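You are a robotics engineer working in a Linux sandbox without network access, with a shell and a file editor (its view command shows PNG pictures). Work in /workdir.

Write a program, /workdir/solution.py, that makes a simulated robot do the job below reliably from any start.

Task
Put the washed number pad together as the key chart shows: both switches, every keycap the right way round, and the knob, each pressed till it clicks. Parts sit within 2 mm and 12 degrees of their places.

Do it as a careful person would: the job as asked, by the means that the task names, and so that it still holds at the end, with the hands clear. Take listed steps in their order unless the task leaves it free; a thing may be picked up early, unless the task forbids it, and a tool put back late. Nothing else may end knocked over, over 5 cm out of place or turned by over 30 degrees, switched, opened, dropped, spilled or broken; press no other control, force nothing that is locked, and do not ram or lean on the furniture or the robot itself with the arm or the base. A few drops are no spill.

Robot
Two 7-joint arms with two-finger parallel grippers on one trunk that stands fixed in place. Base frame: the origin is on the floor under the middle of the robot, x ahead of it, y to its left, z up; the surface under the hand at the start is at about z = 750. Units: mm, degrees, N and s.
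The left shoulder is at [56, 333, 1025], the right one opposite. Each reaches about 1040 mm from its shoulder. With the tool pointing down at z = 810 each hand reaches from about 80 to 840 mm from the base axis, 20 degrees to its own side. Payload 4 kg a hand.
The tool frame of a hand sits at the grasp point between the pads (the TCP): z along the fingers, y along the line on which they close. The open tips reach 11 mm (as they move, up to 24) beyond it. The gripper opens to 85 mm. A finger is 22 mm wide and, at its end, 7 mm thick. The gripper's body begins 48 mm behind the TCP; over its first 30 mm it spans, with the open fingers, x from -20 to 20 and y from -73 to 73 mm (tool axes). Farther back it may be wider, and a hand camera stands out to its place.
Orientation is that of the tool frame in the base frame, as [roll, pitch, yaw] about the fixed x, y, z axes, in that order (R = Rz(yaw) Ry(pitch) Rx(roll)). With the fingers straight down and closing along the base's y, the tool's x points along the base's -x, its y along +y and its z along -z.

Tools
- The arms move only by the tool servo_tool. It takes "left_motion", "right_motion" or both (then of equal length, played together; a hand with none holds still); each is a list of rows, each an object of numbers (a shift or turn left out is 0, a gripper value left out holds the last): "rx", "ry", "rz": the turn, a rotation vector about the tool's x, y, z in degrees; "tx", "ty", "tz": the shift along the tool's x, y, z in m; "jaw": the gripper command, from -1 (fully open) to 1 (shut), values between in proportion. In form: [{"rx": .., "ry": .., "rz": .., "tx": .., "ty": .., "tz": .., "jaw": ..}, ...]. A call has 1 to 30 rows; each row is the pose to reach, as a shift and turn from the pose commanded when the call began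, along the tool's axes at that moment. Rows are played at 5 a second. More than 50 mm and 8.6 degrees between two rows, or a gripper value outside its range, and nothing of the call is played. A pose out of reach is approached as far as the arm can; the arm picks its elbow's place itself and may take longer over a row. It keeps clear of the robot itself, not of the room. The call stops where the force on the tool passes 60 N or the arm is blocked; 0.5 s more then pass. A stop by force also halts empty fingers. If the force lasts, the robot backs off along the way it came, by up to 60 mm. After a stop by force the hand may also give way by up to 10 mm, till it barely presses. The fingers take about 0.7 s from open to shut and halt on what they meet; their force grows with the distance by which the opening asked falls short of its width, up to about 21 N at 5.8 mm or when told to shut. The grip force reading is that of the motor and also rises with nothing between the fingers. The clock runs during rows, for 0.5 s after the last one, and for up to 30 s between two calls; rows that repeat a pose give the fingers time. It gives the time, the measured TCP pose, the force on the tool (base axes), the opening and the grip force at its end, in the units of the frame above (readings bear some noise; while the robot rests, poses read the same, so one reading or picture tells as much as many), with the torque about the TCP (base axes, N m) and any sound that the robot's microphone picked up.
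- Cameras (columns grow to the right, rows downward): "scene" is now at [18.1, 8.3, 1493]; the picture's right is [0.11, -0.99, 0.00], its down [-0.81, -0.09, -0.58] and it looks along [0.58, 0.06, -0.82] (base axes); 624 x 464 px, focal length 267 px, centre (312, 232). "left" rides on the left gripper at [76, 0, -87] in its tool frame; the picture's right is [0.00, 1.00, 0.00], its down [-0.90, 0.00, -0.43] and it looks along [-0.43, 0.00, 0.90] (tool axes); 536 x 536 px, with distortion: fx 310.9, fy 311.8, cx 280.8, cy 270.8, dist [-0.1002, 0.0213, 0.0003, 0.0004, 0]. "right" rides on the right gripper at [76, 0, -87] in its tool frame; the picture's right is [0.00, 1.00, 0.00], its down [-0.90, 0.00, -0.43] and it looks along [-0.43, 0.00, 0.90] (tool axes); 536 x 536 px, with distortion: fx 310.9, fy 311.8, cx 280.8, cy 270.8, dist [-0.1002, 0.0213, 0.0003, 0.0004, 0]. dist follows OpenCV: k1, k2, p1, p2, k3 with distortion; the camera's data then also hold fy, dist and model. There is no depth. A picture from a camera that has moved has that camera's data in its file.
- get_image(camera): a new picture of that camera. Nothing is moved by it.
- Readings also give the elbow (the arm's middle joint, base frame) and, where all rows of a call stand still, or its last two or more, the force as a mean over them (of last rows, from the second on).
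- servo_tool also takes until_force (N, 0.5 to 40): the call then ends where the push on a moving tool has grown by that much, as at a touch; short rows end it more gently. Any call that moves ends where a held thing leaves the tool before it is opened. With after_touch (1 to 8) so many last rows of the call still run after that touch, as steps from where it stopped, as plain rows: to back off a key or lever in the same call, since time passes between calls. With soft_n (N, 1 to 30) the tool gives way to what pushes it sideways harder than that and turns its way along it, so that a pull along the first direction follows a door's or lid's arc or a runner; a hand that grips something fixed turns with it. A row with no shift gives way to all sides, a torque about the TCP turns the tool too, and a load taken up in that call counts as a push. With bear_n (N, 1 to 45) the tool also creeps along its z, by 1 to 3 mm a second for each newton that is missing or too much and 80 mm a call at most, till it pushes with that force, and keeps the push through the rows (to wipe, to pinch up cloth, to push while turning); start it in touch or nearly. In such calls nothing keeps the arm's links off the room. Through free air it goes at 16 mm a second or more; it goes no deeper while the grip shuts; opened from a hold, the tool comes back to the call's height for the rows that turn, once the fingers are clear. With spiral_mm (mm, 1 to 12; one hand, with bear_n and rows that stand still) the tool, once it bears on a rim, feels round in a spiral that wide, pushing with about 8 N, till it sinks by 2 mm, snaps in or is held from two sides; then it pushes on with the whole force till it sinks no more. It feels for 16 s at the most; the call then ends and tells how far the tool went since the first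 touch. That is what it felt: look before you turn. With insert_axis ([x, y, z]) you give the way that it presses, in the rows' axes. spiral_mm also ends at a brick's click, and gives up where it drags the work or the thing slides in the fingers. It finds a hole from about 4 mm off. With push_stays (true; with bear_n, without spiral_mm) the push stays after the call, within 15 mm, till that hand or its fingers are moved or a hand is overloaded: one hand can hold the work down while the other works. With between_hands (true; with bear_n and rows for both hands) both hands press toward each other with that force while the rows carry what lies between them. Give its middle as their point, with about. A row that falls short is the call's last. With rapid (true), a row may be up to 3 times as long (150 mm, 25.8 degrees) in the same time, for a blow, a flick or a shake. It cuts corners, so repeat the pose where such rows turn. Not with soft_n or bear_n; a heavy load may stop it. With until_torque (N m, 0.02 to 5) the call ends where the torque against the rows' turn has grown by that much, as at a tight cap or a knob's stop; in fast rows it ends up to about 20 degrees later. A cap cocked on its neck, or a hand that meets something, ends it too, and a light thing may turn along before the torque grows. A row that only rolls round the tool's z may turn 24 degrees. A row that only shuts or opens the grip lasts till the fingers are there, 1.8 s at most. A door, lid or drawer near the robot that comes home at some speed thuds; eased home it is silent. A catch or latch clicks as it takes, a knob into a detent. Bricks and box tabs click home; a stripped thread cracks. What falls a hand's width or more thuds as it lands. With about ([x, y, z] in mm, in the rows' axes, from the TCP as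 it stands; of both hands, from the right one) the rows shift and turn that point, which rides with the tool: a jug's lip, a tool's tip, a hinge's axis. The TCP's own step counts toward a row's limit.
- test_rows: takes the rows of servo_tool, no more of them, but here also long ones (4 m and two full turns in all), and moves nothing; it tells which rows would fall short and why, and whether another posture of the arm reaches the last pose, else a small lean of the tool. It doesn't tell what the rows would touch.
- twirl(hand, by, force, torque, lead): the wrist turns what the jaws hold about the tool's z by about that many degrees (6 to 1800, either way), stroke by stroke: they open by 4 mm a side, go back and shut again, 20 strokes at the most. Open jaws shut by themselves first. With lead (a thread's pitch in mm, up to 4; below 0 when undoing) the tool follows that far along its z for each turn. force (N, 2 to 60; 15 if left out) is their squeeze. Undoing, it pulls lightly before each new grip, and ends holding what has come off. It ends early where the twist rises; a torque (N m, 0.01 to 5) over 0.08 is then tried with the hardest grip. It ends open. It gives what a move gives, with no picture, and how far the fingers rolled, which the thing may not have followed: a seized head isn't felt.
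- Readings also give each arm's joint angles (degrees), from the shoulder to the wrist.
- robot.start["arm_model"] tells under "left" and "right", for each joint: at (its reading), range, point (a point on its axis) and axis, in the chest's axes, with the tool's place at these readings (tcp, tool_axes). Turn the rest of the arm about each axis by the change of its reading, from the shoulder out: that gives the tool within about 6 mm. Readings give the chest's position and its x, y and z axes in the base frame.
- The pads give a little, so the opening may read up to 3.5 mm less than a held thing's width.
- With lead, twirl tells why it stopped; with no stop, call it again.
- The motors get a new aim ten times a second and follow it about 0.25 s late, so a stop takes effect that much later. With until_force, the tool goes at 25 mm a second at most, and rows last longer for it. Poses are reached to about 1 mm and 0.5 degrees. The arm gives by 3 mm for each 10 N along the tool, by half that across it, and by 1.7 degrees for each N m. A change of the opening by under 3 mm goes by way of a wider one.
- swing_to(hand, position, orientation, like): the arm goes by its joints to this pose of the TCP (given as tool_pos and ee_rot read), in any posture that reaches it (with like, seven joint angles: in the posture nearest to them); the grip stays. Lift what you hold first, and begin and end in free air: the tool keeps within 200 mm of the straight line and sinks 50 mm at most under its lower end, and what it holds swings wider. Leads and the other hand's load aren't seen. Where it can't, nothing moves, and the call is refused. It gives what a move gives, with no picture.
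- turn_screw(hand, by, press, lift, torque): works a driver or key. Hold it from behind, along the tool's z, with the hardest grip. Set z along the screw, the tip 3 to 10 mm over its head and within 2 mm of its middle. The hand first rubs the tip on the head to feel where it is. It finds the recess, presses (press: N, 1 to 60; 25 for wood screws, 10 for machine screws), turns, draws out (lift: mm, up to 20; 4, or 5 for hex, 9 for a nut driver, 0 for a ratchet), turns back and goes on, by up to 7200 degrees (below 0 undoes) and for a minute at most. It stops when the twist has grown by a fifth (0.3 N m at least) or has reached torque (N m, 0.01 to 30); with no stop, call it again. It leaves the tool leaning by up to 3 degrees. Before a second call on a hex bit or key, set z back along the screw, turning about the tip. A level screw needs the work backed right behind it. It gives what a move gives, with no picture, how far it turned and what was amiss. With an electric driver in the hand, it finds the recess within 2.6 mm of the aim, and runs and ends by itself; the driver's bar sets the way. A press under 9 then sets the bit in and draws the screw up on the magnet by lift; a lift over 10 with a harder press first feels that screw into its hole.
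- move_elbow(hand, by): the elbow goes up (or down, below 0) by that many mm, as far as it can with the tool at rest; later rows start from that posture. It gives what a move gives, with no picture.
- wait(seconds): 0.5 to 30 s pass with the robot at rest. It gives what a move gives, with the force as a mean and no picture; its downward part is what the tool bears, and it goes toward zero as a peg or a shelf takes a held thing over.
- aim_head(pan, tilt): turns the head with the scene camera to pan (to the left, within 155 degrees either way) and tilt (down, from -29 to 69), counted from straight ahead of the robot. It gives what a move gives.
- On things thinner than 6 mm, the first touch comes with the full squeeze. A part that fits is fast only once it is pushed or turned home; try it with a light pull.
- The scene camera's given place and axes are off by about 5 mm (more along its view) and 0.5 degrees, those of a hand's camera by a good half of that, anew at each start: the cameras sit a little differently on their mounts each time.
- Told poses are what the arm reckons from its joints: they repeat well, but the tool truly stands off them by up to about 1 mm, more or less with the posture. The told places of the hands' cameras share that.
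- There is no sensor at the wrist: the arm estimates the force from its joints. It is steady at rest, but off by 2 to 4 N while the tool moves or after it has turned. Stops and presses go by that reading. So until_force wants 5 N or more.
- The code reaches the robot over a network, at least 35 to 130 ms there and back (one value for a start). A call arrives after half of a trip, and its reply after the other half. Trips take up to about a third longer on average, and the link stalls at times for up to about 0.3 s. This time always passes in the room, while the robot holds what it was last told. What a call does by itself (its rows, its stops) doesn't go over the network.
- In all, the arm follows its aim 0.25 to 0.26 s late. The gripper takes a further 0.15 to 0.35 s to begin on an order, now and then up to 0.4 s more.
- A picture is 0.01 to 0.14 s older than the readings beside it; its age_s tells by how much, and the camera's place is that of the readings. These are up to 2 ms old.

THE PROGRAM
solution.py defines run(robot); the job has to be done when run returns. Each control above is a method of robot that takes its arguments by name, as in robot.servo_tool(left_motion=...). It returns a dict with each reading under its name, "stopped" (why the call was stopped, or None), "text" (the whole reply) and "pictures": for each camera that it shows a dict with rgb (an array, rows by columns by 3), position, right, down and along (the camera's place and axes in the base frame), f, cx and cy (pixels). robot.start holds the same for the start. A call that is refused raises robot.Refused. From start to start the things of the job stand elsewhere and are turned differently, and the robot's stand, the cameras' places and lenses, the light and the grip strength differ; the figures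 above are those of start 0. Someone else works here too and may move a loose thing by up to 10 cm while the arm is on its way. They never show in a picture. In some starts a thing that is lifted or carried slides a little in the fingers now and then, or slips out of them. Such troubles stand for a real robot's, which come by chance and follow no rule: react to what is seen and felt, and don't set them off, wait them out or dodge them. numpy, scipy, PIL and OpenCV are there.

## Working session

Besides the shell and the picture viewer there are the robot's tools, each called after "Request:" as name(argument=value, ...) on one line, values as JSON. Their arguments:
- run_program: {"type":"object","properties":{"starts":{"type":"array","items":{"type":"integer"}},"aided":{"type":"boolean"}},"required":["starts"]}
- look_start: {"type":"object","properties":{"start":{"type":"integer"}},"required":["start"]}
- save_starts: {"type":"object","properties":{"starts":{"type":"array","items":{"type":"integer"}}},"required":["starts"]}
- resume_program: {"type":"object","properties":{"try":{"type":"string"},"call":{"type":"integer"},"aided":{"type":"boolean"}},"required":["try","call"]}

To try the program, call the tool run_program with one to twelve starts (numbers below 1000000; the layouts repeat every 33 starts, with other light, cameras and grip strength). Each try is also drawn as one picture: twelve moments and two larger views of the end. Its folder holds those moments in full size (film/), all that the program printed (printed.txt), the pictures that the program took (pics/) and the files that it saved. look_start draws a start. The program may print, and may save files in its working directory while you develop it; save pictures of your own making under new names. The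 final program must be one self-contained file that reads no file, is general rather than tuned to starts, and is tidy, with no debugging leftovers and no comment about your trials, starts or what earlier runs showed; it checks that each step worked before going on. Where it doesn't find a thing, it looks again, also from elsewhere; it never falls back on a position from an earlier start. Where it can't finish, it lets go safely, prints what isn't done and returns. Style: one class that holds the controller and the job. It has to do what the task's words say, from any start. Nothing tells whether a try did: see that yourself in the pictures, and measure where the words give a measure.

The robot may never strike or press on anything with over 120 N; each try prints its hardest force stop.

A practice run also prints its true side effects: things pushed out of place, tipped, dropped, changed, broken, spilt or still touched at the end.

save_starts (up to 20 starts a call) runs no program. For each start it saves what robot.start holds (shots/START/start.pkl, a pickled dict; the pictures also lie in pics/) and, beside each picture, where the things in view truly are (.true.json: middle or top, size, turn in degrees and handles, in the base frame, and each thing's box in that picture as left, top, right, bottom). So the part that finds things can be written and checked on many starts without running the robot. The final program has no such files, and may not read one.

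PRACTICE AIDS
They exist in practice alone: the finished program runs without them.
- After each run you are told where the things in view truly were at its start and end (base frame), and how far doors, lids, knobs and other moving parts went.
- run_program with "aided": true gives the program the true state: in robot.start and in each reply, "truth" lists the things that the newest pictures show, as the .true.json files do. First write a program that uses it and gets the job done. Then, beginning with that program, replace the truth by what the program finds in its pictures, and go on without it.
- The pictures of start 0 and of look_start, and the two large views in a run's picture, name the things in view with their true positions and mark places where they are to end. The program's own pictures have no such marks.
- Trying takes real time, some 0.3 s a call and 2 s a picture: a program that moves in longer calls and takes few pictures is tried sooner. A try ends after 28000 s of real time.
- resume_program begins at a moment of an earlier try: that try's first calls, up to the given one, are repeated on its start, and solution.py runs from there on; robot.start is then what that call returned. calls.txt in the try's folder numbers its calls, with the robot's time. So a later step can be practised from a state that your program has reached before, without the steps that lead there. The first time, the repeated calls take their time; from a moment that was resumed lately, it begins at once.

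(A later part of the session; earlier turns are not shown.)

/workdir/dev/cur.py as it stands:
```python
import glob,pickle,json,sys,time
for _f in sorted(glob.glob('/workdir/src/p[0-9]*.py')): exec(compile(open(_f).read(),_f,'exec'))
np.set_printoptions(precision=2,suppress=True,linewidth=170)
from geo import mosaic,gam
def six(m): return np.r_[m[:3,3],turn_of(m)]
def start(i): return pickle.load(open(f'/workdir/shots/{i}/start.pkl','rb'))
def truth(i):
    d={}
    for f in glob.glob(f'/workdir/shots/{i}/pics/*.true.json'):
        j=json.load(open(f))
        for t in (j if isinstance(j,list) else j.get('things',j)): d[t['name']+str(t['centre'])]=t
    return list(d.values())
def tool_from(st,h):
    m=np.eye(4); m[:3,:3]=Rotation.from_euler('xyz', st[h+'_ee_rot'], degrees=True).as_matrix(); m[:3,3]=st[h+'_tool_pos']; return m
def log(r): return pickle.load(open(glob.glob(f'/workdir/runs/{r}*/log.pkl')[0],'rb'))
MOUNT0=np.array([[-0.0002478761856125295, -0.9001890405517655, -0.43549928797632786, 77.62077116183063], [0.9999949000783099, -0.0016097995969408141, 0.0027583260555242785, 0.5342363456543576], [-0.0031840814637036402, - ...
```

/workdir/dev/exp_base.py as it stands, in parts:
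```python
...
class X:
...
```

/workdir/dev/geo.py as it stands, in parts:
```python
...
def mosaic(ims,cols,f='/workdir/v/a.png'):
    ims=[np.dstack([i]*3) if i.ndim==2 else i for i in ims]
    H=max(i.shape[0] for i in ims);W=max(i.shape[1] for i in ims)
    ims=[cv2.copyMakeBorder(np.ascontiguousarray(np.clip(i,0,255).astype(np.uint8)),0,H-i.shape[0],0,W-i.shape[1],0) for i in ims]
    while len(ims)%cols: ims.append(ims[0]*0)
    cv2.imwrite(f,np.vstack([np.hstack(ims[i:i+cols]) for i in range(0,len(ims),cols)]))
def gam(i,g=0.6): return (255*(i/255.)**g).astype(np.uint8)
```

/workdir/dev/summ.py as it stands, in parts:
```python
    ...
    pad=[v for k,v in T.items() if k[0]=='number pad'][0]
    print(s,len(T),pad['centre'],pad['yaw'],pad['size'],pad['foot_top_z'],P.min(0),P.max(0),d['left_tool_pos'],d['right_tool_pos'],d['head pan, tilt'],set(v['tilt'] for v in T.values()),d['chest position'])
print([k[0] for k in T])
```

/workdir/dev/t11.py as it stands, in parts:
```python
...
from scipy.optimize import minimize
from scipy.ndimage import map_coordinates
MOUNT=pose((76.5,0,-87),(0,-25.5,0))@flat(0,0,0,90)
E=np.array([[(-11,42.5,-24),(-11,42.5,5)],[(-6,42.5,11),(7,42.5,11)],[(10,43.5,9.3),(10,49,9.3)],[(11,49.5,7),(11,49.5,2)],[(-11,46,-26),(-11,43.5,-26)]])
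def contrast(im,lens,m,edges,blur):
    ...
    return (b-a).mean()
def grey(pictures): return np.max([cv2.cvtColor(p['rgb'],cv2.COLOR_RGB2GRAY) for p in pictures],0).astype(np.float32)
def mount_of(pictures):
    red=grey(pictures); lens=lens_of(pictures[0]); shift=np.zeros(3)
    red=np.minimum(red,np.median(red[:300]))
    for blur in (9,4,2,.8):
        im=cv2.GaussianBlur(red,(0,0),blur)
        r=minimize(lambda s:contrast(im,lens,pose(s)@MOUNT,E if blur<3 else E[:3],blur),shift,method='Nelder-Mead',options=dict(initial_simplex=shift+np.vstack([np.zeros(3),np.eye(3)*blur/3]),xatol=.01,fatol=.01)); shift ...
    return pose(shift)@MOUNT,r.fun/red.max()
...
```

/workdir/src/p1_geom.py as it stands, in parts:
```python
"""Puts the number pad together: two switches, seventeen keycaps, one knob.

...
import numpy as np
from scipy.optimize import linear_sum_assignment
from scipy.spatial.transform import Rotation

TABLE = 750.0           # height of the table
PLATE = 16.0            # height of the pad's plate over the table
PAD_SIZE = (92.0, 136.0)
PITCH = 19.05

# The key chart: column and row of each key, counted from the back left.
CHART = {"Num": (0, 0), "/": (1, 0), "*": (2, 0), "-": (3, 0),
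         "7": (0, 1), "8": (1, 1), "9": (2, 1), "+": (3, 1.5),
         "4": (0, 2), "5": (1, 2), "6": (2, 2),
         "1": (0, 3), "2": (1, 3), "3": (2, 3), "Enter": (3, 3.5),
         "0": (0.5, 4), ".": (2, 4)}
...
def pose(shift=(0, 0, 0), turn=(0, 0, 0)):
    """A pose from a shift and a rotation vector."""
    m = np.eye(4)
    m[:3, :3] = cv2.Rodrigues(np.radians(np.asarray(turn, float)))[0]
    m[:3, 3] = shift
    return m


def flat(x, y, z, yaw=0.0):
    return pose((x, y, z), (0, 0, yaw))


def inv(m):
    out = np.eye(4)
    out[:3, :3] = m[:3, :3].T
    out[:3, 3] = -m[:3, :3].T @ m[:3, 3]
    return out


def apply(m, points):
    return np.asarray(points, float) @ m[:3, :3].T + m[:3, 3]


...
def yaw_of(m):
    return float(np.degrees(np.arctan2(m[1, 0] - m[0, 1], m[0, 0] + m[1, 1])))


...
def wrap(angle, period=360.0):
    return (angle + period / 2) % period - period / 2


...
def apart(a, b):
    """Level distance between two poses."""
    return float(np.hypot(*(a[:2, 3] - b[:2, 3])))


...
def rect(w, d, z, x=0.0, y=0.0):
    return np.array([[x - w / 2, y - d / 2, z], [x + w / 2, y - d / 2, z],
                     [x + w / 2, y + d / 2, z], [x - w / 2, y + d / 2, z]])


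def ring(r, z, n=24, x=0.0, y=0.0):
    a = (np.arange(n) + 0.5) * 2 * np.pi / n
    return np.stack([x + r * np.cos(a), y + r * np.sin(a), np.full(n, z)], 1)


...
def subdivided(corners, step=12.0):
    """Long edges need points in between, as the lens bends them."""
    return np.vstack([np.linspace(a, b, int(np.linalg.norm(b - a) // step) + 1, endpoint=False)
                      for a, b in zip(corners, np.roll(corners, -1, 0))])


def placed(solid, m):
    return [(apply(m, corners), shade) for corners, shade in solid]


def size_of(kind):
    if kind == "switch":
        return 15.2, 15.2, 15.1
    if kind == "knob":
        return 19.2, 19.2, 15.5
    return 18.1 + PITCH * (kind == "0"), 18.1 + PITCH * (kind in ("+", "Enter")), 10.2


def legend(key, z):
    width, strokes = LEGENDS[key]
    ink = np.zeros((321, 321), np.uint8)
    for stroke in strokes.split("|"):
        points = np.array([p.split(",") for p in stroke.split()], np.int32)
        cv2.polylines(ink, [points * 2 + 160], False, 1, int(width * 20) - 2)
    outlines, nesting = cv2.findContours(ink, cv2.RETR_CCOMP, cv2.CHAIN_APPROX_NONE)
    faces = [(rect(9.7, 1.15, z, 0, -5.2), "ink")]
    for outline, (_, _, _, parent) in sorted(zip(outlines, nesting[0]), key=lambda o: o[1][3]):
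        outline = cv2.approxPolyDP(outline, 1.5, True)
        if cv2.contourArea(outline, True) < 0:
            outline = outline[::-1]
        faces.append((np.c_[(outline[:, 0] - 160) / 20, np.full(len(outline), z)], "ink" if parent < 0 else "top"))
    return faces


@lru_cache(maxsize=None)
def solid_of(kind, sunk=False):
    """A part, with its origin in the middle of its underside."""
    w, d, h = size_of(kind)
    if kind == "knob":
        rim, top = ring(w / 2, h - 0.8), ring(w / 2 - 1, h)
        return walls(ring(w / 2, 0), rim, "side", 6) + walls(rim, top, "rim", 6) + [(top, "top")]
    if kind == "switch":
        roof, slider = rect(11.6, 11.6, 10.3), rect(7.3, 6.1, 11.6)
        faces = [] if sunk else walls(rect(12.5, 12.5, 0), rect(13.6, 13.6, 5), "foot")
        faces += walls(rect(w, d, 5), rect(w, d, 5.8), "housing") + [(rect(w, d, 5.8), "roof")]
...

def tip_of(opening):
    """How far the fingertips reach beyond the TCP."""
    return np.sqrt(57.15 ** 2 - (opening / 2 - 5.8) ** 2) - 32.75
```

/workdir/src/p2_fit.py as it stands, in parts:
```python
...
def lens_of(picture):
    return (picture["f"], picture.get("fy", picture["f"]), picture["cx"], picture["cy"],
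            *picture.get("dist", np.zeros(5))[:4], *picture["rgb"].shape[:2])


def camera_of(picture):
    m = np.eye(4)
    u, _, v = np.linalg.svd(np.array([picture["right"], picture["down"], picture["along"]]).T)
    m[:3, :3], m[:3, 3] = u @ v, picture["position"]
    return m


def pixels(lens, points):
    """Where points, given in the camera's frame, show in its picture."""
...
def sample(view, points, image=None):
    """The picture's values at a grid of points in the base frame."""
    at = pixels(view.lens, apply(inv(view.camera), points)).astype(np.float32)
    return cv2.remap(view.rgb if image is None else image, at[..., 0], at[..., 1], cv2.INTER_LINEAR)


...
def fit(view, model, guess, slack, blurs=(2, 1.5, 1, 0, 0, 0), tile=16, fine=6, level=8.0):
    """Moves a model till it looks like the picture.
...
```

View /workdir/v/a.png

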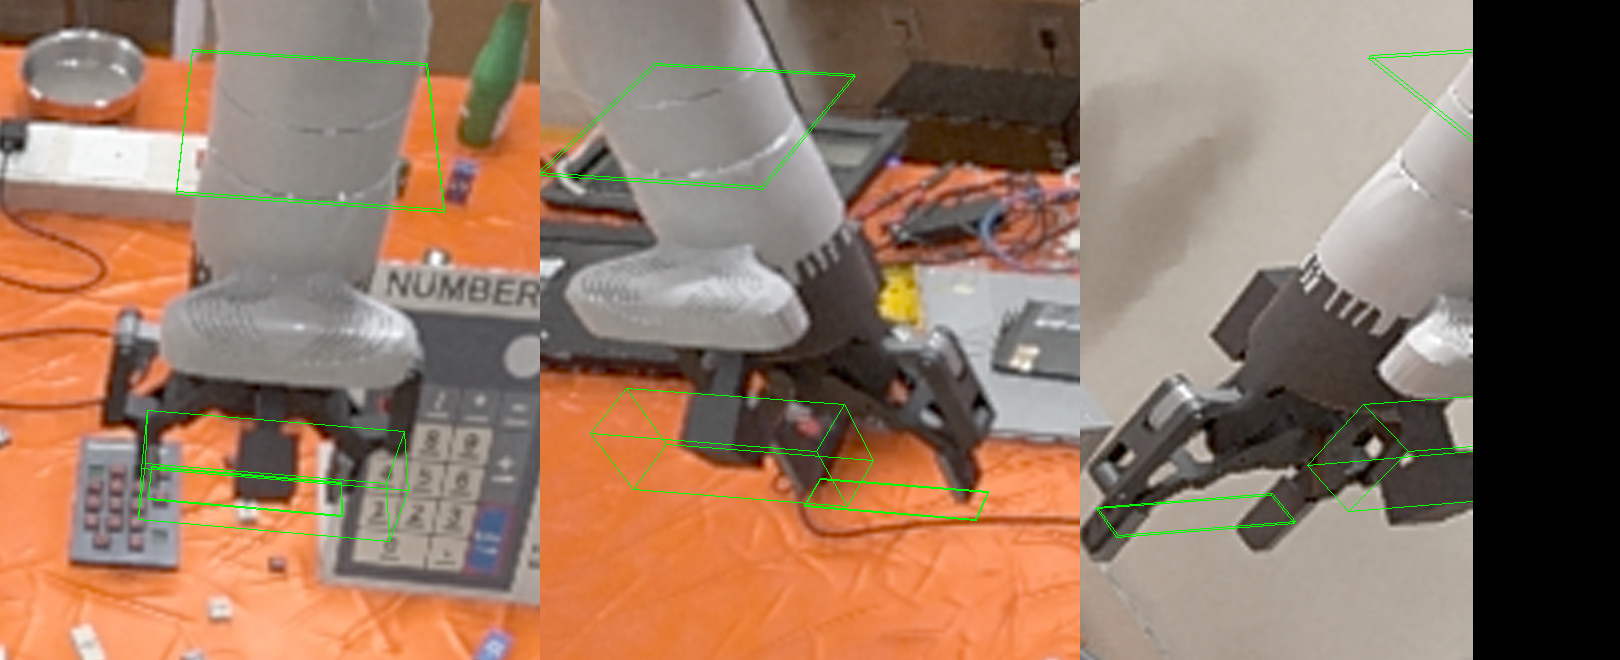

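```bash
cd /workdir/dev && cat > t13.py <<'EOF'
from cur import *
ims=[]
for i in (5,9,14,20,26,32):
    s=start(i); p=s['pictures']['scene']; L=lens_of(p)
    c=np.array([t['centre'] for t in truth(i) if t['name']=='number pad'][0])
    u,v=pixels(L,apply(inv(camera_of(p)),c+(0,-200,40))).astype(int); u=u//10*10; v=v//10*10
    im=cv2.resize(gam(p['rgb'][v-80:v+70,u-90:u+110,::-1],.8),None,fx=3,fy=3,interpolation=cv2.INTER_CUBIC)
    cv2.putText(im,f'{i} {u-90},{v-80}',(3,14),0,.5,(0,255,255)); ims.append(im)
mosaic(ims,3)
print([start(i)['head pan, tilt'] for i in range(33)])
EOF
python3 t13.py
```

```text
[[6.4, 54.6], [3.1, 53.3], [7.0, 49.5], [-8.3, 49.6], [-14.8, 53.4], [-12.3, 51.8], [3.7, 50.8], [-15.9, 61.0], [-22.5, 57.4], [-7.2, 50.1], [-2.8, 49.9], [-18.8, 55.0], [-15.1, 50.7], [-5.9, 52.2], [-7.0, 48.6], [3.3, 52.6], [8.7, 62.2], [-13.6, 51.1], [5.8, 52.4], [1.0, 50.0], [1.0, 52.7], [-8.6, 52.5], [-6.8, 59.7], [2.3, 56.9], [8.7, 51.0], [1.2, 51.2], [-26.0, 59.6], [-8.7, 53.0], [16.5, 47.0], [-10.0, 50.1], [-27.6, 64.1], [-6.5, 54.2], [-6.1, 56.6]]
```

View /workdir/v/a.png

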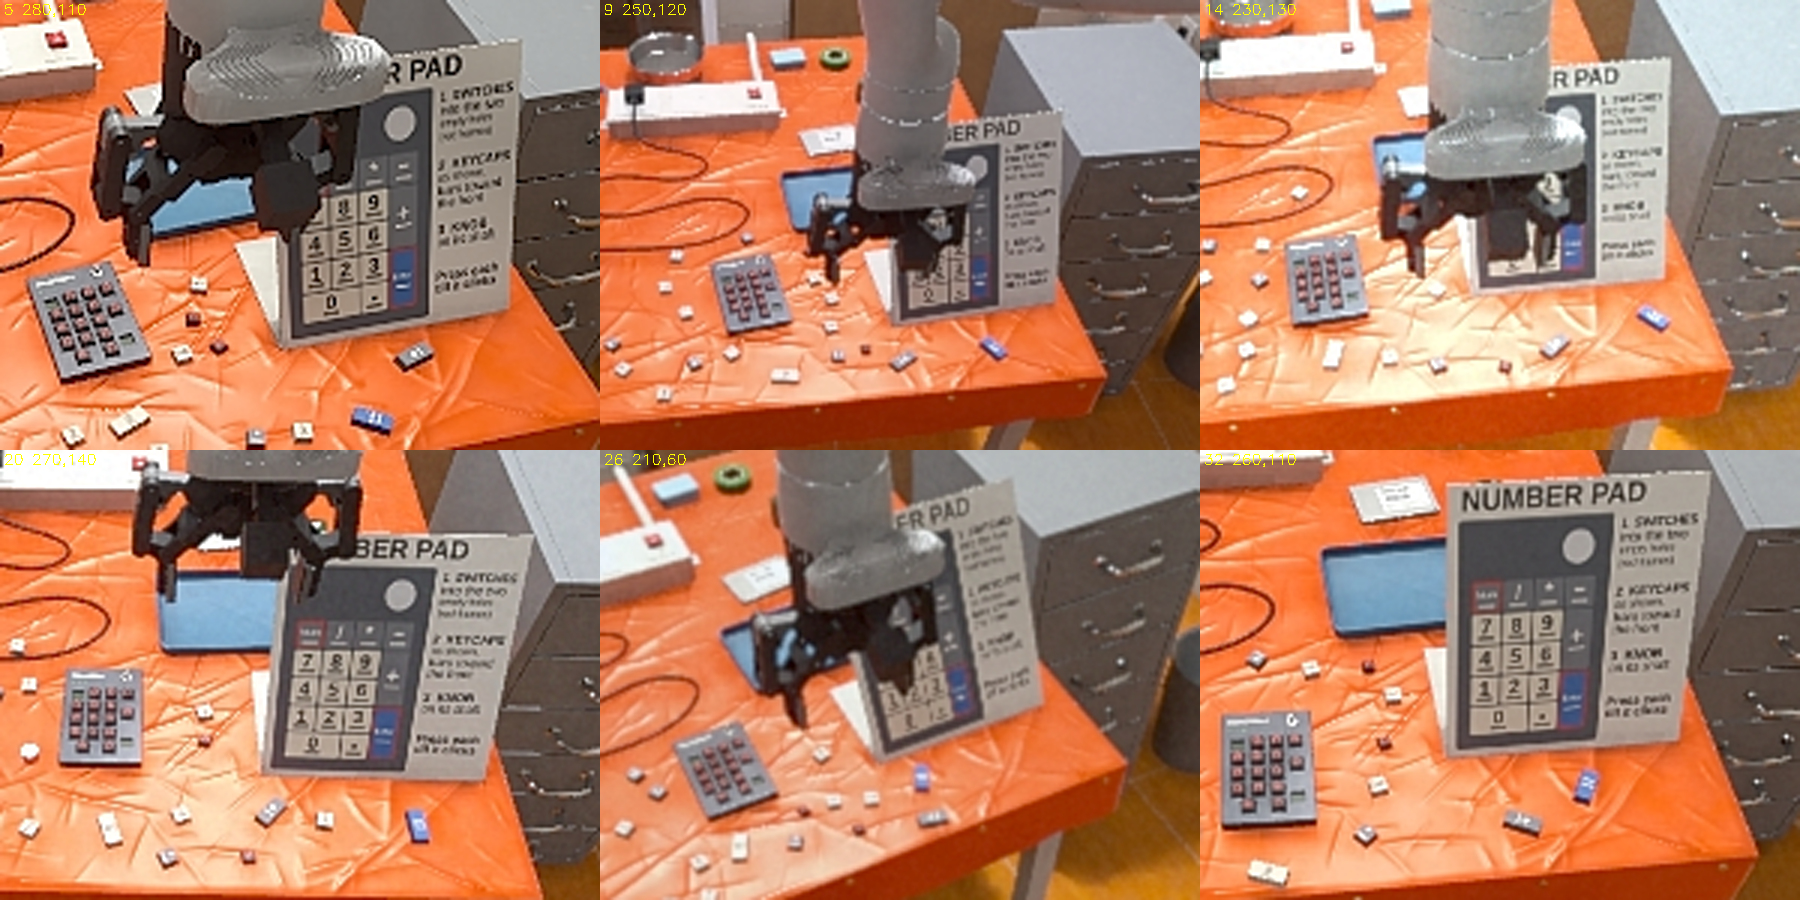

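```bash
cd /workdir/dev && cat > t13.py <<'EOF'
from cur import *
from scipy.optimize import least_squares
obs={32:((1200,450),(260,110),{0:(1446,758),1:(1679,741),2:(1708,472),3:(1447,483)}),5:((0,0),(280,110),{0:(282,348),1:(510,310),2:(521,39)}),20:((0,450),(270,140),{0:(258,774),1:(486,781),2:(532,535)}),14:((1200,0),(230,130),{0:(1472,293),1:(1665,279),2:(1671,58)})}
def board(x,y,yaw,lean): return flat(x,y,750,yaw)@pose(turn=(90-lean,0,0))
def res(q):
    w,h,lean=q[:3]; r=[]
    for n,(i,(o,c,pts)) in enumerate(obs.items()):
        p=start(i)['pictures']['scene']; B=board(*q[3+3*n:6+3*n],lean)
        at=pixels(lens_of(p),apply(inv(camera_of(p))@B,rect(w,h,0,0,h/2)))
        for k,u in pts.items(): r+=list(at[k]-((np.array(u)-o+.5)/3-.5+c))
    return r
r=least_squares(res,[225,235,10]+[600,-300,-90]*4); print(r.x,np.abs(r.fun).max())
p=start(32)['pictures']['scene']; v=SimpleNamespace(rgb=p['rgb'],lens=lens_of(p),camera=camera_of(p))
g=np.dstack(np.meshgrid(np.arange(-150,150,.4),np.arange(300,-20,-.4),0)).reshape(800,750,3) if 0 else np.stack(list(np.meshgrid(np.arange(-150,150,.5),np.arange(300,-20,-.5)))+[np.zeros((640,600))],-1)
mosaic([sample(v,apply(board(*r.x[3:6],r.x[2]),g))[...,::-1]],1)
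EOF
python3 t13.py
```

```text
[ 241.88  262.64   31.52  556.62 -274.6   -91.12  578.18 -450.69  -90.49  524.13 -257.27  -91.33  700.07 -248.    -91.37] 1.7141193452922039
```

View /workdir/v/a.png

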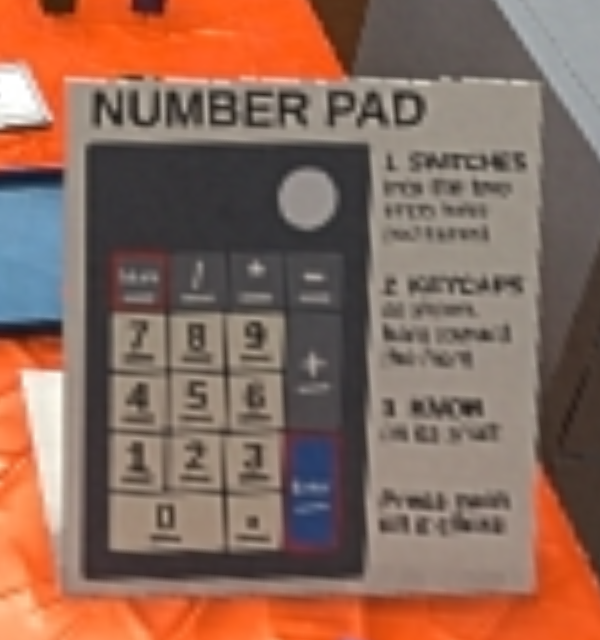

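```bash
cd /workdir && python3 - <<'EOF'
s=open('src/p1_geom.py').read()
s=s.replace("from scipy.optimize import linear_sum_assignment\n","from scipy.ndimage import map_coordinates\nfrom scipy.optimize import minimize\n")
s=s.replace('PITCH = 19.05\n','PITCH = 19.05\nCHART_SIZE = (240.0, 260.0)\nCHART_SLOPE = 60.0\n')
s=s.replace('''def tip_of(opening):''','''@lru_cache(maxsize=None)
def chart_solid():
    """The key chart on its stand, with its origin in the middle of its lower edge."""
    w, h = CHART_SIZE
    faces = [(rect(w, h, 0, 0, h / 2), "paper"), (rect(141, 217, 0, -36, 120), "panel"),
             (rect(87, 118, 0, -51, 84), "digits"), (ring(15, 0, 12, 4, 200), "paper")]
    return placed(faces, pose(turn=(CHART_SLOPE, 0, 0)))


def tip_of(opening):''')
open('src/p1_geom.py','w').write(s)
EOF
cat > src/p3_see.py <<'EOF'


# ---------------------------------------------------------------- finding things in pictures

NOMINAL_MOUNT = pose((76.5, 0, -87), (0, -25.5, 0)) @ flat(0, 0, 0, 90)
# The outline of an open finger as the hand camera sees it, in the tool's frame.
FINGER_EDGES = np.array([[(-11, 42.86, -24), (-11, 42.86, 5)], [(-6, 42.72, 11), (7, 42.72, 11)],
                         [(9.7, 43.5, 9.25), (9.7, 49, 9.25)], [(11, 49.08, 7), (11, 49.08, 2)],
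                         [(-11.2, 46, -25.8), (-11.2, 43.5, -25.8)]])
CLOTH, PAPER, DARK = (230, 85, 35), (150, 140, 130), (50, 50, 55)


def mount_of(pictures):
    """Where a hand camera truly sits on its tool, and how plainly the open fingers showed it."""
    lens = lens_of(pictures[0])
    grey = np.max([cv2.cvtColor(p["rgb"], cv2.COLOR_RGB2GRAY) for p in pictures], 0).astype(np.float32)
    grey = np.minimum(grey / np.median(grey[:300]), 1)
    lines = np.linspace(FINGER_EDGES[:, 0], FINGER_EDGES[:, 1], 10, axis=1)
    lines = np.stack([lines, (lines * (1, -1, 1))[:, ::-1]], 1)

    def dullness(shift, image, blur):
        at = pixels(lens, apply(inv(NOMINAL_MOUNT), lines[:5 if blur < 3 else 3] - shift))
        along = np.gradient(at, axis=2)
        across = along[..., ::-1] * (blur, -blur) / np.linalg.norm(along, axis=3, keepdims=True)
        inner, outer = (map_coordinates(image, side.reshape(-1, 2).T[::-1], order=1)
                        for side in (at - across, at + across))
        return (inner - outer).mean()

    shift = np.zeros(3)
    for blur in (9, 4, 2, 0.8):
        options = {"initial_simplex": shift + np.eye(4, 3) * blur / 3, "xatol": 0.01}
        found = minimize(dullness, shift, (cv2.GaussianBlur(grey, (0, 0), blur), blur), "Nelder-Mead", options=options)
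        shift = found.x
    return pose(shift) @ NOMINAL_MOUNT, -found.fun


def grid(xs, ys, z=0.0):
    x, y = np.meshgrid(xs, ys)
    return np.stack([x, y, np.full(x.shape, z)], -1)


def patch(middle, reach, step):
    steps = np.arange(-round(reach / step), round(reach / step) + 1) * step
    return grid(steps, steps) + middle


def peaks(score, least, size):
    """Rows and columns of the local maxima, the highest first."""
    at = np.argwhere((score > least) & (score >= cv2.dilate(score, np.ones((size, size)))))
    return sorted(map(tuple, at), key=lambda i: -score[i])


def likeliest(view, points, colours, z, yaws):
    """The level poses at which the picture is most like these coloured points."""
    places = grid(np.arange(300, 1000, 10), np.arange(-700, 700, 10), z)
    image = cv2.GaussianBlur(view.rgb, (0, 0), 1.5)
    colours = colours - colours.mean(0)
    scores = []
    for yaw in yaws:
        seen = sample(view, places.reshape(-1, 1, 3) + apply(flat(0, 0, 0, yaw), points), image)
        seen -= seen.mean(1, keepdims=True)
        spread = np.sqrt(((seen ** 2).mean((1, 2)) + 100) * (colours ** 2).mean())
        scores.append(((seen * colours).mean((1, 2)) / spread).reshape(places.shape[:2]))
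    best = np.argmax(scores, 0)
    return [(flat(*places[i], yaws[best[i]]), scores[best[i]][i]) for i in peaks(np.max(scores, 0), 0.5, 15)[:4]]


def find_chart(view):
    points = grid(np.arange(-114, 120, 19), np.arange(18, 260, 19)).reshape(-1, 3)
    x, y = points[:, :2].T
    panel = (abs(x + 36) < 70) & (abs(y - 120) < 108) & ~((abs(x + 51) < 40) & (abs(y - 84) < 59))
    points, colours = apply(pose(turn=(CHART_SLOPE, 0, 0)), points), np.where(panel[:, None], DARK, PAPER)
    before = grid(np.arange(-114, 120, 19), [-15])[0]
    found = likeliest(view, np.vstack([points, before]), np.vstack([colours, [CLOTH] * len(before)]),
                      TABLE, range(-135, -44, 15))
    if found and found[0][1] > 0.65:
        return fit(view, [chart_solid()], found[0][0], (15, 15, 0, 0, 0, 10), (3, 3, 2, 2, 1, 1, 0), 32, 2, 100).pose
    return None


def find_pads(view):
    """Poses where the pad may be, the likeliest first."""
    inside = grid(np.linspace(-36, 36, 5), np.linspace(-58, 58, 7)).reshape(-1, 3)
    around = subdivided(rect(PAD_SIZE[0] + 28, PAD_SIZE[1] + 28, -PLATE / 2), 20)
    colours = np.array([(85, 80, 90)] * len(inside) + [CLOTH] * len(around))
    found = likeliest(view, np.vstack([inside, around]), colours, TABLE + PLATE, range(-170, 0, 10))
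    return [place for place, _ in found]


def oddness(view, points):
    """How much a grid of points 1 mm apart stands out from the cloth, and where that can be told."""
    image = np.clip(sample(view, points), 0, 255).astype(np.uint8)
    shown = sample(view, points, view.free) > 0.99
    red, _, blue = np.moveaxis(image.astype(np.float32), 2, 0)
    cloth = (shown & (red > 50) & (red > 1.25 * blue)).astype(np.float32)
    filling = cv2.blur(image * cloth[..., None], (71, 71)) / (cv2.blur(cloth, (71, 71))[..., None] + 1e-3)
    ground = cv2.medianBlur(np.where(cloth[..., None] > 0, image, filling).astype(np.uint8), 51).astype(np.float32)
    darker = np.maximum(1 - red / (ground[..., 0] + 1), 0)
    paler = (blue + 10) / (red + 10) - (ground[..., 2] + 10) / (ground[..., 0] + 10)
    return np.minimum(darker ** 2 + np.maximum(paler, 0), 0.6), shown


def disc(width):
    return cv2.getStructuringElement(cv2.MORPH_ELLIPSE, (width, width))


def spots(odd, shown):
    """Rows and columns of the patches that are about as large as a part."""
    thick = cv2.morphologyEx(cv2.GaussianBlur(odd, (0, 0), 1.5), cv2.MORPH_OPEN, disc(11))
    small = thick - cv2.dilate(cv2.morphologyEx(thick, cv2.MORPH_OPEN, disc(37)), disc(17))
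    score = cv2.GaussianBlur(np.maximum(small, 0), (0, 0), 7)
    whole = cv2.erode(shown.astype(np.uint8), disc(25))
    return [i for i in peaks(score, 0.06, 17) if whole[i]]
EOF
cd dev && cat >> cur.py <<'EOF'
def hview(p,st,h,mount):
    w=st[h+'_width']/2; t=tip_of(2*w); free=np.ones((536,536),np.float32); L=lens_of(p)
    for g in (1,-1):
        P=[(x,g*y,z) for x in(-12,12) for y,z in((w-1,t),(w+9,t),(w-1,t-60),(w+45,t-45))]
        cv2.fillConvexPoly(free,cv2.convexHull(pixels(L,apply(inv(mount),P)).astype(np.int32)),0)
    free[390:]=0
    return SimpleNamespace(rgb=p['rgb'].astype(np.float32),lens=L,camera=tool_from(st,h)@mount,free=free)
def sview(p): return SimpleNamespace(rgb=p['rgb'].astype(np.float32),lens=lens_of(p),camera=camera_of(p),free=np.ones(p['rgb'].shape[:2],np.float32))
NAMES=dict(zip('lock divide times minus plus enter zero one two three four five six seven eight nine loose dot point'.split(),['Num','/','*','-','+','Enter']+list('0123456789')+['switch','.','.']))
def kind_of(t): return NAMES.get(t['name'].split()[0],'knob' if 'knob' in t['name'] else None)
EOF
cat > t14.py <<'EOF'
from cur import *
ims=[]
for i in range(33):
    s=start(i); T=truth(i); pad=[t for t in T if t['name']=='number pad'][0]
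    t0=time.time(); v=sview(s['pictures']['scene']); P=find_pads(v); C=find_chart(v); t1=time.time()
    o=[i,np.r_[P[0][:2,3]-pad['centre'][:2],yaw_of(P[0])-pad['yaw']].round(),None if C is None else np.r_[C[:2,3]-pad['centre'][:2],yaw_of(C)].round()]
    for h in('left','right'):
        p=s['pictures'][h]; v=hview(p,s,h,mount_of([p])[0]); G=grid(np.arange(-260,260),np.arange(-480,420),758)+(*pad['centre'][:2],0)
        odd,shown=oddness(v,G); S=spots(odd,shown); X=np.array([G[k] for k in S]); wh=cv2.erode(shown.astype(np.uint8),disc(31))
        miss=[kind_of(t) for t in T if kind_of(t) and wh[int(t['centre'][1]-G[0,0,1]),int(t['centre'][0]-G[0,0,0])] and np.hypot(*(X[:,:2]-t['centre'][:2]).T).min()>6]
        o+=[len(S),miss]
        if miss or i==5:
            im=sample(v,G)[...,::-1].copy()
            for k in S: cv2.circle(im,(int(k[1]),int(k[0])),16,(0,255,0))
            ims.append(np.hstack([im,np.dstack([odd*400]*3)]).transpose(1,0,2)[::-1,::-1])
    print(*o,round(t1-t0,1),round(time.time()-t1,1))
mosaic(ims[:2],2)
EOF
python3 t14.py
```

```text
0 [ 5.  4. -3.] [ -52. -284.  -91.] 33 ['switch'] 37 [] 2.3 0.4
1 [0. 0. 0.] None 20 [] 32 ['switch'] 2.1 0.4
2 [ -5. -11.   4.] [ -62. -291.  -93.] 24 ['-'] 50 [] 2.1 0.4
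3 [-8. -4.  1.] [ -92. -308.  -84.] 28 [] 45 [] 2.1 0.4
4 [0. 0. 0.] [ -45. -290.  -90.] 35 [] 44 [] 2.2 0.4
5 [-8.  2.  5.] [ -73. -304.  -91.] 32 [] 46 [] 2.3 0.5
6 [ 0. -4. -5.] None 32 [] 30 [] 2.2 0.4
7 [ 3. -4.  0.] [ -66. -327.  -90.] 32 [] 50 [] 2.0 0.4
8 [-15.   7.  -3.] [ -67. -305.  -88.] 37 [] 47 [] 2.2 0.4
9 [-5.  7.  3.] None 26 [] 31 [] 2.1 0.4
10 [ 7.  3. -7.] [ -39. -299.  -92.] 37 [] 42 [] 2.3 0.4
11 [-10.  10.   0.] [ -62. -293.  -89.] 32 ['switch'] 46 [] 2.1 0.4
12 [ 7.  1. -1.] [ -38. -287.  -92.] 39 [] 36 ['/'] 2.2 0.4
13 [-1.  7.  0.] None 45 [] 41 [] 2.0 0.4
14 [11.  6. -4.] None 21 [] 30 ['switch'] 2.1 0.4
15 [-10.   2.   3.] [ -52. -283.  -88.] 29 ['Num'] 44 [] 2.3 0.4
16 [4. 4. 3.] [ -31. -295.  -91.] 45 [] 53 [] 2.2 0.4
17 [ 3.  5. -3.] [ -89. -308.  -92.] 20 ['switch'] 34 ['4'] 2.1 0.4
18 [ 3.  4. -4.] [ -26. -297.  -90.] 38 [] 33 [] 2.2 0.4
19 [-12.   6.   4.] [ -52. -288.  -89.] 36 [] 40 [] 2.1 0.4
20 [-7. -3.  0.] [ -74. -299.  -91.] 32 [] 50 [] 2.4 0.4
21 [-5.  5. -1.] None 34 [] 34 [] 2.1 0.4
22 [1. 3. 0.] [ -73. -328.  -88.] 33 [] 45 [] 2.2 0.4
23 [-7. -2. -5.] None 28 [] 28 [] 2.1 0.4
24 [-10.   0.   4.] None 22 [] 32 ['switch'] 2.1 0.4
25 [ 6.  8. -2.] [ -81. -291.  -97.] 37 [] 39 [] 2.2 0.4
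26 [1. 0. 0.] None 21 [] 38 [] 2.1 0.4
27 [-20.   0.   0.] [ -73. -243.  -95.] 22 ['-'] 42 [] 2.1 0.4
28 [  5. -12.   0.] [ -88. -307.  -91.] 33 [] 41 [] 2.2 0.4
29 [-1. -1. -1.] None 28 ['switch', '/', '7', '8', '4', '2', '3'] 35 ['/', '5'] 2.2 0.4
30 [-2. -1. -1.] [ -66. -304.  -91.] 19 ['5'] 51 [] 2.1 0.4
31 [ 5. -6.  2.] [ -25. -291.  -90.] 42 [] 39 ['-'] 2.1 0.5
32 [-14.  11.   2.] [ -15. -282.  -91.] 29 ['switch', 'switch', '*', '1'] 14 [] 2.2 0.4
```

View /workdir/v/a.png

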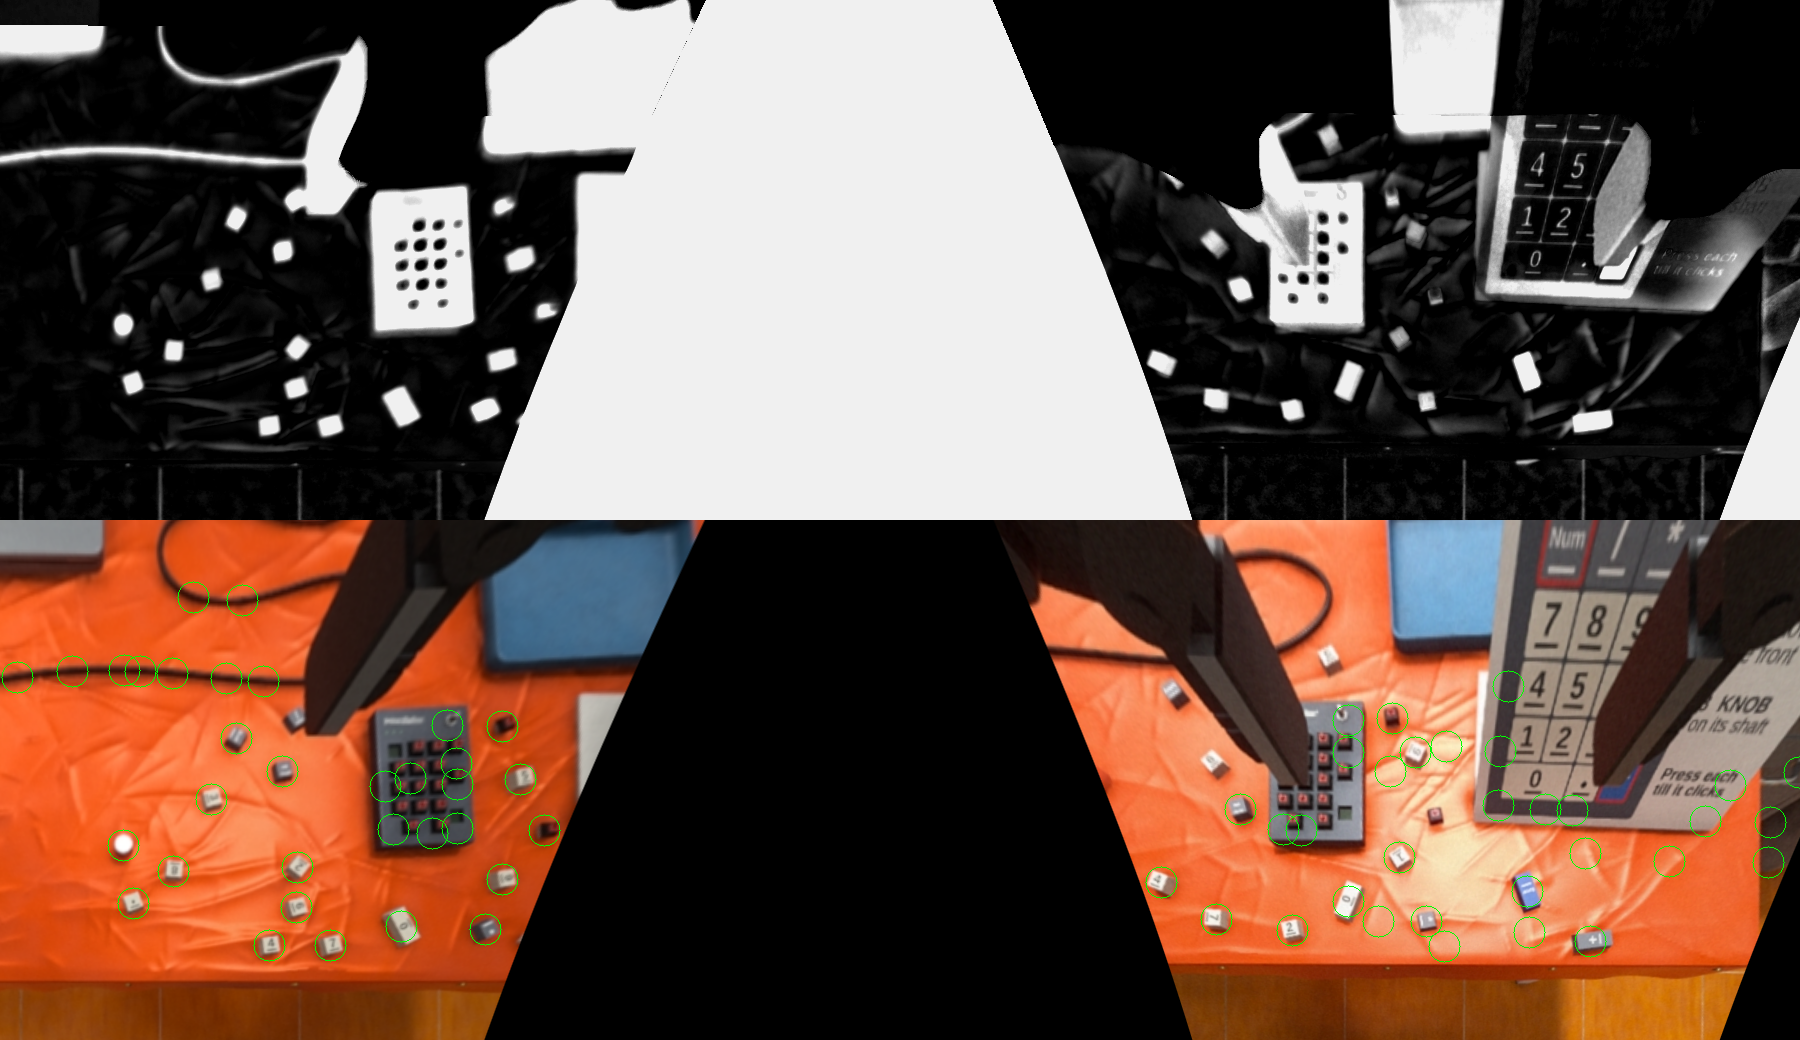

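```bash
cd /workdir && python3 - <<'EOF'
s=open('src/p3_see.py').read()
a=s.index("    darker = np.maximum"); b=s.index("def disc(")
s=s[:a]+'''    darker = 0.8 - red / (ground[..., 0] + 1)
    paler = (blue + 10) / (red + 10) - np.maximum((ground[..., 2] + 10) / (ground[..., 0] + 10), 0.5)
    return np.minimum(np.maximum(darker, 0) + np.maximum(paler, 0), 0.4), shown


'''+s[b:]
s=s.replace("disc(11))","disc(13))").replace("peaks(score, 0.06, 17)","peaks(score, 0.03, 17)")
s+='''

SPOT = np.hypot(*np.mgrid[-14:15, -14:15]) < 14.3     # the middle of a keycap, in half mm
LEGEND_YAWS = range(0, 360, 10)


def centred(rows, noise=0.0):
    rows = rows - rows.mean(1, keepdims=True)
    return rows / np.sqrt((rows ** 2).sum(1, keepdims=True) + rows.shape[1] * noise ** 2 + 1e-9)


@lru_cache(maxsize=None)
def legend_prints(key, blur):
    """A legend at every yaw, as it looks through a blur given in tenths of a mm."""
    prints = []
    for yaw in LEGEND_YAWS:
        ink = np.zeros((145, 145), np.float32)
        for corners, shade in placed(legend(key, 0), flat(7.2, 7.2, 0, yaw)):
            cv2.fillPoly(ink, [np.round(corners[:, :2] * 10).astype(np.int32)], float(shade == "ink"))
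        prints.append(cv2.GaussianBlur(ink, (0, 0), blur)[2::5, 2::5][SPOT])
    return centred(np.array(prints)) * (-1 if key in "0123456789." else 1)


def read_legend(view, face, keys, reach=6):
    """Tries legends near the origin of the plane `face`: (likeness, key, the cap's pose), best first."""
    image = sample(view, apply(face, patch((0, 0, 0), reach + 7, 0.5)))[..., :2].mean(2)
    windows = np.lib.stride_tricks.sliding_window_view(image, SPOT.shape)[:, :, SPOT]
    rows = centred(windows.reshape(-1, SPOT.sum()), 4.0)
    blur = max(3, round(np.linalg.norm((view.camera - face)[:3, 3]) / view.lens[0] * 8))
    found = []
    for key in keys:
        likeness = (rows @ legend_prints(key, blur).T).reshape(*windows.shape[:2], -1)
        y, x, turn = np.unravel_index(likeness.argmax(), likeness.shape)
        found.append((float(likeness.max()), key,
                      face @ flat(x / 2 - reach, y / 2 - reach, -size_of(key)[2], LEGEND_YAWS[turn])))
    return sorted(found, key=lambda f: -f[0])


def fit_part(view, kind, guess, slack=(4, 4, 0, 0, 0, 15), blurs=(2, 1.5, 1, 0, 0)):
    part = fit(view, [solid_of(kind)], guess, slack, blurs)
    part.kind = kind
    return part
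'''
open('src/p3_see.py','w').write(s)
s=open('src/p1_geom.py').read()
s=s.replace("def legend(key, z):","@lru_cache(maxsize=None)\ndef legend(key, z):")
open('src/p1_geom.py','w').write(s)
EOF
cd dev && cat > t15.py <<'EOF'
from cur import *
R=[]
def do(v,T,tag):
    pad=[t for t in T if t['name']=='number pad'][0]; P=flat(*pad['centre'],pad['yaw'])
    G=grid(np.arange(-230,230),np.arange(-440,400),758)+(*pad['centre'][:2],0)
    odd,shown=oddness(v,G); S=spots(odd,shown); wh=cv2.erode(shown.astype(np.uint8),disc(31))
    X=np.array([G[k] for k in S]+[(0,0,0)])
    for t in T:
        if kind_of(t) and wh[int(t['centre'][1]-G[0,0,1]),int(t['centre'][0]-G[0,0,0])] and np.hypot(*(X[:,:2]-t['centre'][:2]).T).min()>7 and apart(v.camera,pose(t['centre']))<330: print('miss',tag,t['name'])
    for x in X[:-1]:
        q=apply(inv(P),x); d=np.linalg.norm(v.camera[:3,3]-x)
        if abs(q[0])<60 and abs(q[1])<82 or d>520 or (x[1]<P[1,3]-165 and x[0]>P[0,3]-80): continue
        k=[t for t in T if kind_of(t) and np.hypot(*(x[:2]-t['centre'][:2]))<10]
        L=read_legend(v,flat(*x[:2],760.4),CHART); F=[fit_part(v,key,p) for _,key,p in L[:2]]
        sw=min((fit_part(v,'switch',flat(*x[:2],750.3,y)) for y in (0,30,60)),key=lambda f:f.misfit); kn=fit_part(v,'knob',flat(*x[:2],750.3))
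        R.append(dict(tag=tag,d=d,true=kind_of(k[0]) if k else None,dy=wrap(yaw_of(F[0].pose)-k[0]['yaw']) if k else 0,L=[(round(a,2),b) for a,b,_ in L[:2]],F=[round(f.misfit,2) for f in F],sw=round(sw.misfit,2),kn=round(kn.misfit,2),swc=[sw.colours.get(c,np.zeros(3)).round() for c in('slider','roof')],knc=kn.colours['top'].round(),im=sample(v,patch(x,24,.5))))
for i in range(0,33,2):
    s=start(i); p=s['pictures']['right']; do(hview(p,s,'right',mount_of([p])[0]),truth(i),i)
for l in log('004')[:14]+log('005')[:10]:
    if l['cam']=='left': do(hview(l['pic'],l['st'],'left',MOUNT0),truth(0),'r')
pickle.dump(R,open('R.pkl','wb'))
for lo,hi in((0,230),(230,400),(400,600)):
    C=[r for r in R if lo<r['d']<hi and r['true'] in CHART]; bad=[r for r in C if r['L'][0][1]!=r['true'] or abs(r['dy'])>20]
    print(lo,hi,len(C),len(bad),'ncc',np.percentile([r['L'][0][0] for r in C],[0,10,50]),'margin',np.percentile([r['L'][0][0]-r['L'][1][0] for r in C],[0,10,50]),'fit',np.percentile([r['F'][0] for r in C],[50,90,100]),'kn',np.percentile([r['kn'] for r in C],[0,10,50]),'sw',np.percentile([r['sw'] for r in C],[0,10,50]))
    for r in bad[:12]: print('  ',r['tag'],r['true'],round(r['dy']),r['L'],r['F'])
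O=[r for r in R if r['true'] not in CHART and not(r['L'][0][0]>.85 and r['F'][0]<.25)]; print(len(O)); ims=[]
for r in O[::max(1,len(O)//70)][:84]:
    im=np.vstack([r['im'][...,::-1],np.zeros((30,97,3))]).astype(np.uint8); im=np.hstack([im,im[:,:20]*0]); cv2.putText(im,f"{r['L'][0][1]} {r['L'][0][0]} {r['F'][0]}",(0,109),0,.38,(255,255,255)); cv2.putText(im,f"s{r['sw']} k{r['kn']}",(0,123),0,.38,(255,255,255)); ims.append(im)
mosaic(ims,14)
EOF
time python3 t15.py
```

```text
miss 14 loose key switch
miss 24 loose key switch
miss 30 loose key switch
miss r minus keycap
miss r seven keycap
miss r loose key switch
miss r times keycap
miss r two keycap
0 230 38 4 ncc [0.57 0.8  0.95] margin [0.   0.03 0.07] fit [0.07 0.24 0.85] kn [0.39 0.43 0.64] sw [0.42 0.58 0.74]
   r 2 -3 [(0.63, '5'), (0.58, '6')] [0.46, 0.46]
   r 2 -2 [(0.63, '5'), (0.6, '6')] [0.46, 0.48]
   r 2 -2 [(0.63, '5'), (0.6, '6')] [0.46, 0.48]
   r 9 123 [(0.57, '.'), (0.57, '2')] [0.85, 0.72]
230 400 55 5 ncc [0.65 0.8  0.94] margin [0.01 0.03 0.1 ] fit [0.08 0.16 0.49] kn [0.18 0.22 0.35] sw [0.32 0.4  0.59]
   r 4 177 [(0.74, '7'), (0.73, '9')] [0.39, 0.33]
   r Num -150 [(0.68, '.'), (0.65, '1')] [0.28, 0.72]
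   r 6 1 [(0.86, '8'), (0.84, '6')] [0.1, 0.11]
   r 8 -111 [(0.69, '.'), (0.64, 'Enter')] [0.49, 0.34]
   r * 178 [(0.66, 'Enter'), (0.65, '*')] [0.37, 0.4]
400 600 122 8 ncc [0.78 0.87 0.92] margin [0.   0.   0.04] fit [0.08 0.16 0.43] kn [0.12 0.16 0.21] sw [0.3  0.39 0.61]
   2 Num 1 [(0.87, 'Enter'), (0.87, '5')] [0.43, 0.73]
   4 6 -1 [(0.92, '8'), (0.92, '6')] [0.07, 0.07]
   20 8 -2 [(0.94, '6'), (0.94, '8')] [0.06, 0.06]
   22 - 179 [(0.88, 'Num'), (0.88, '-')] [0.19, 0.1]
   22 8 -1 [(0.92, '6'), (0.92, '8')] [0.09, 0.08]
   26 5 -179 [(0.78, '5'), (0.77, '9')] [0.28, 0.28]
   28 Num 0 [(0.93, 'Enter'), (0.91, 'Num')] [0.38, 0.05]
   30 5 2 [(0.86, '6'), (0.86, '9')] [0.24, 0.23]
160
real	0m31.185s
user	0m53.936s
sys	0m0.914s
```

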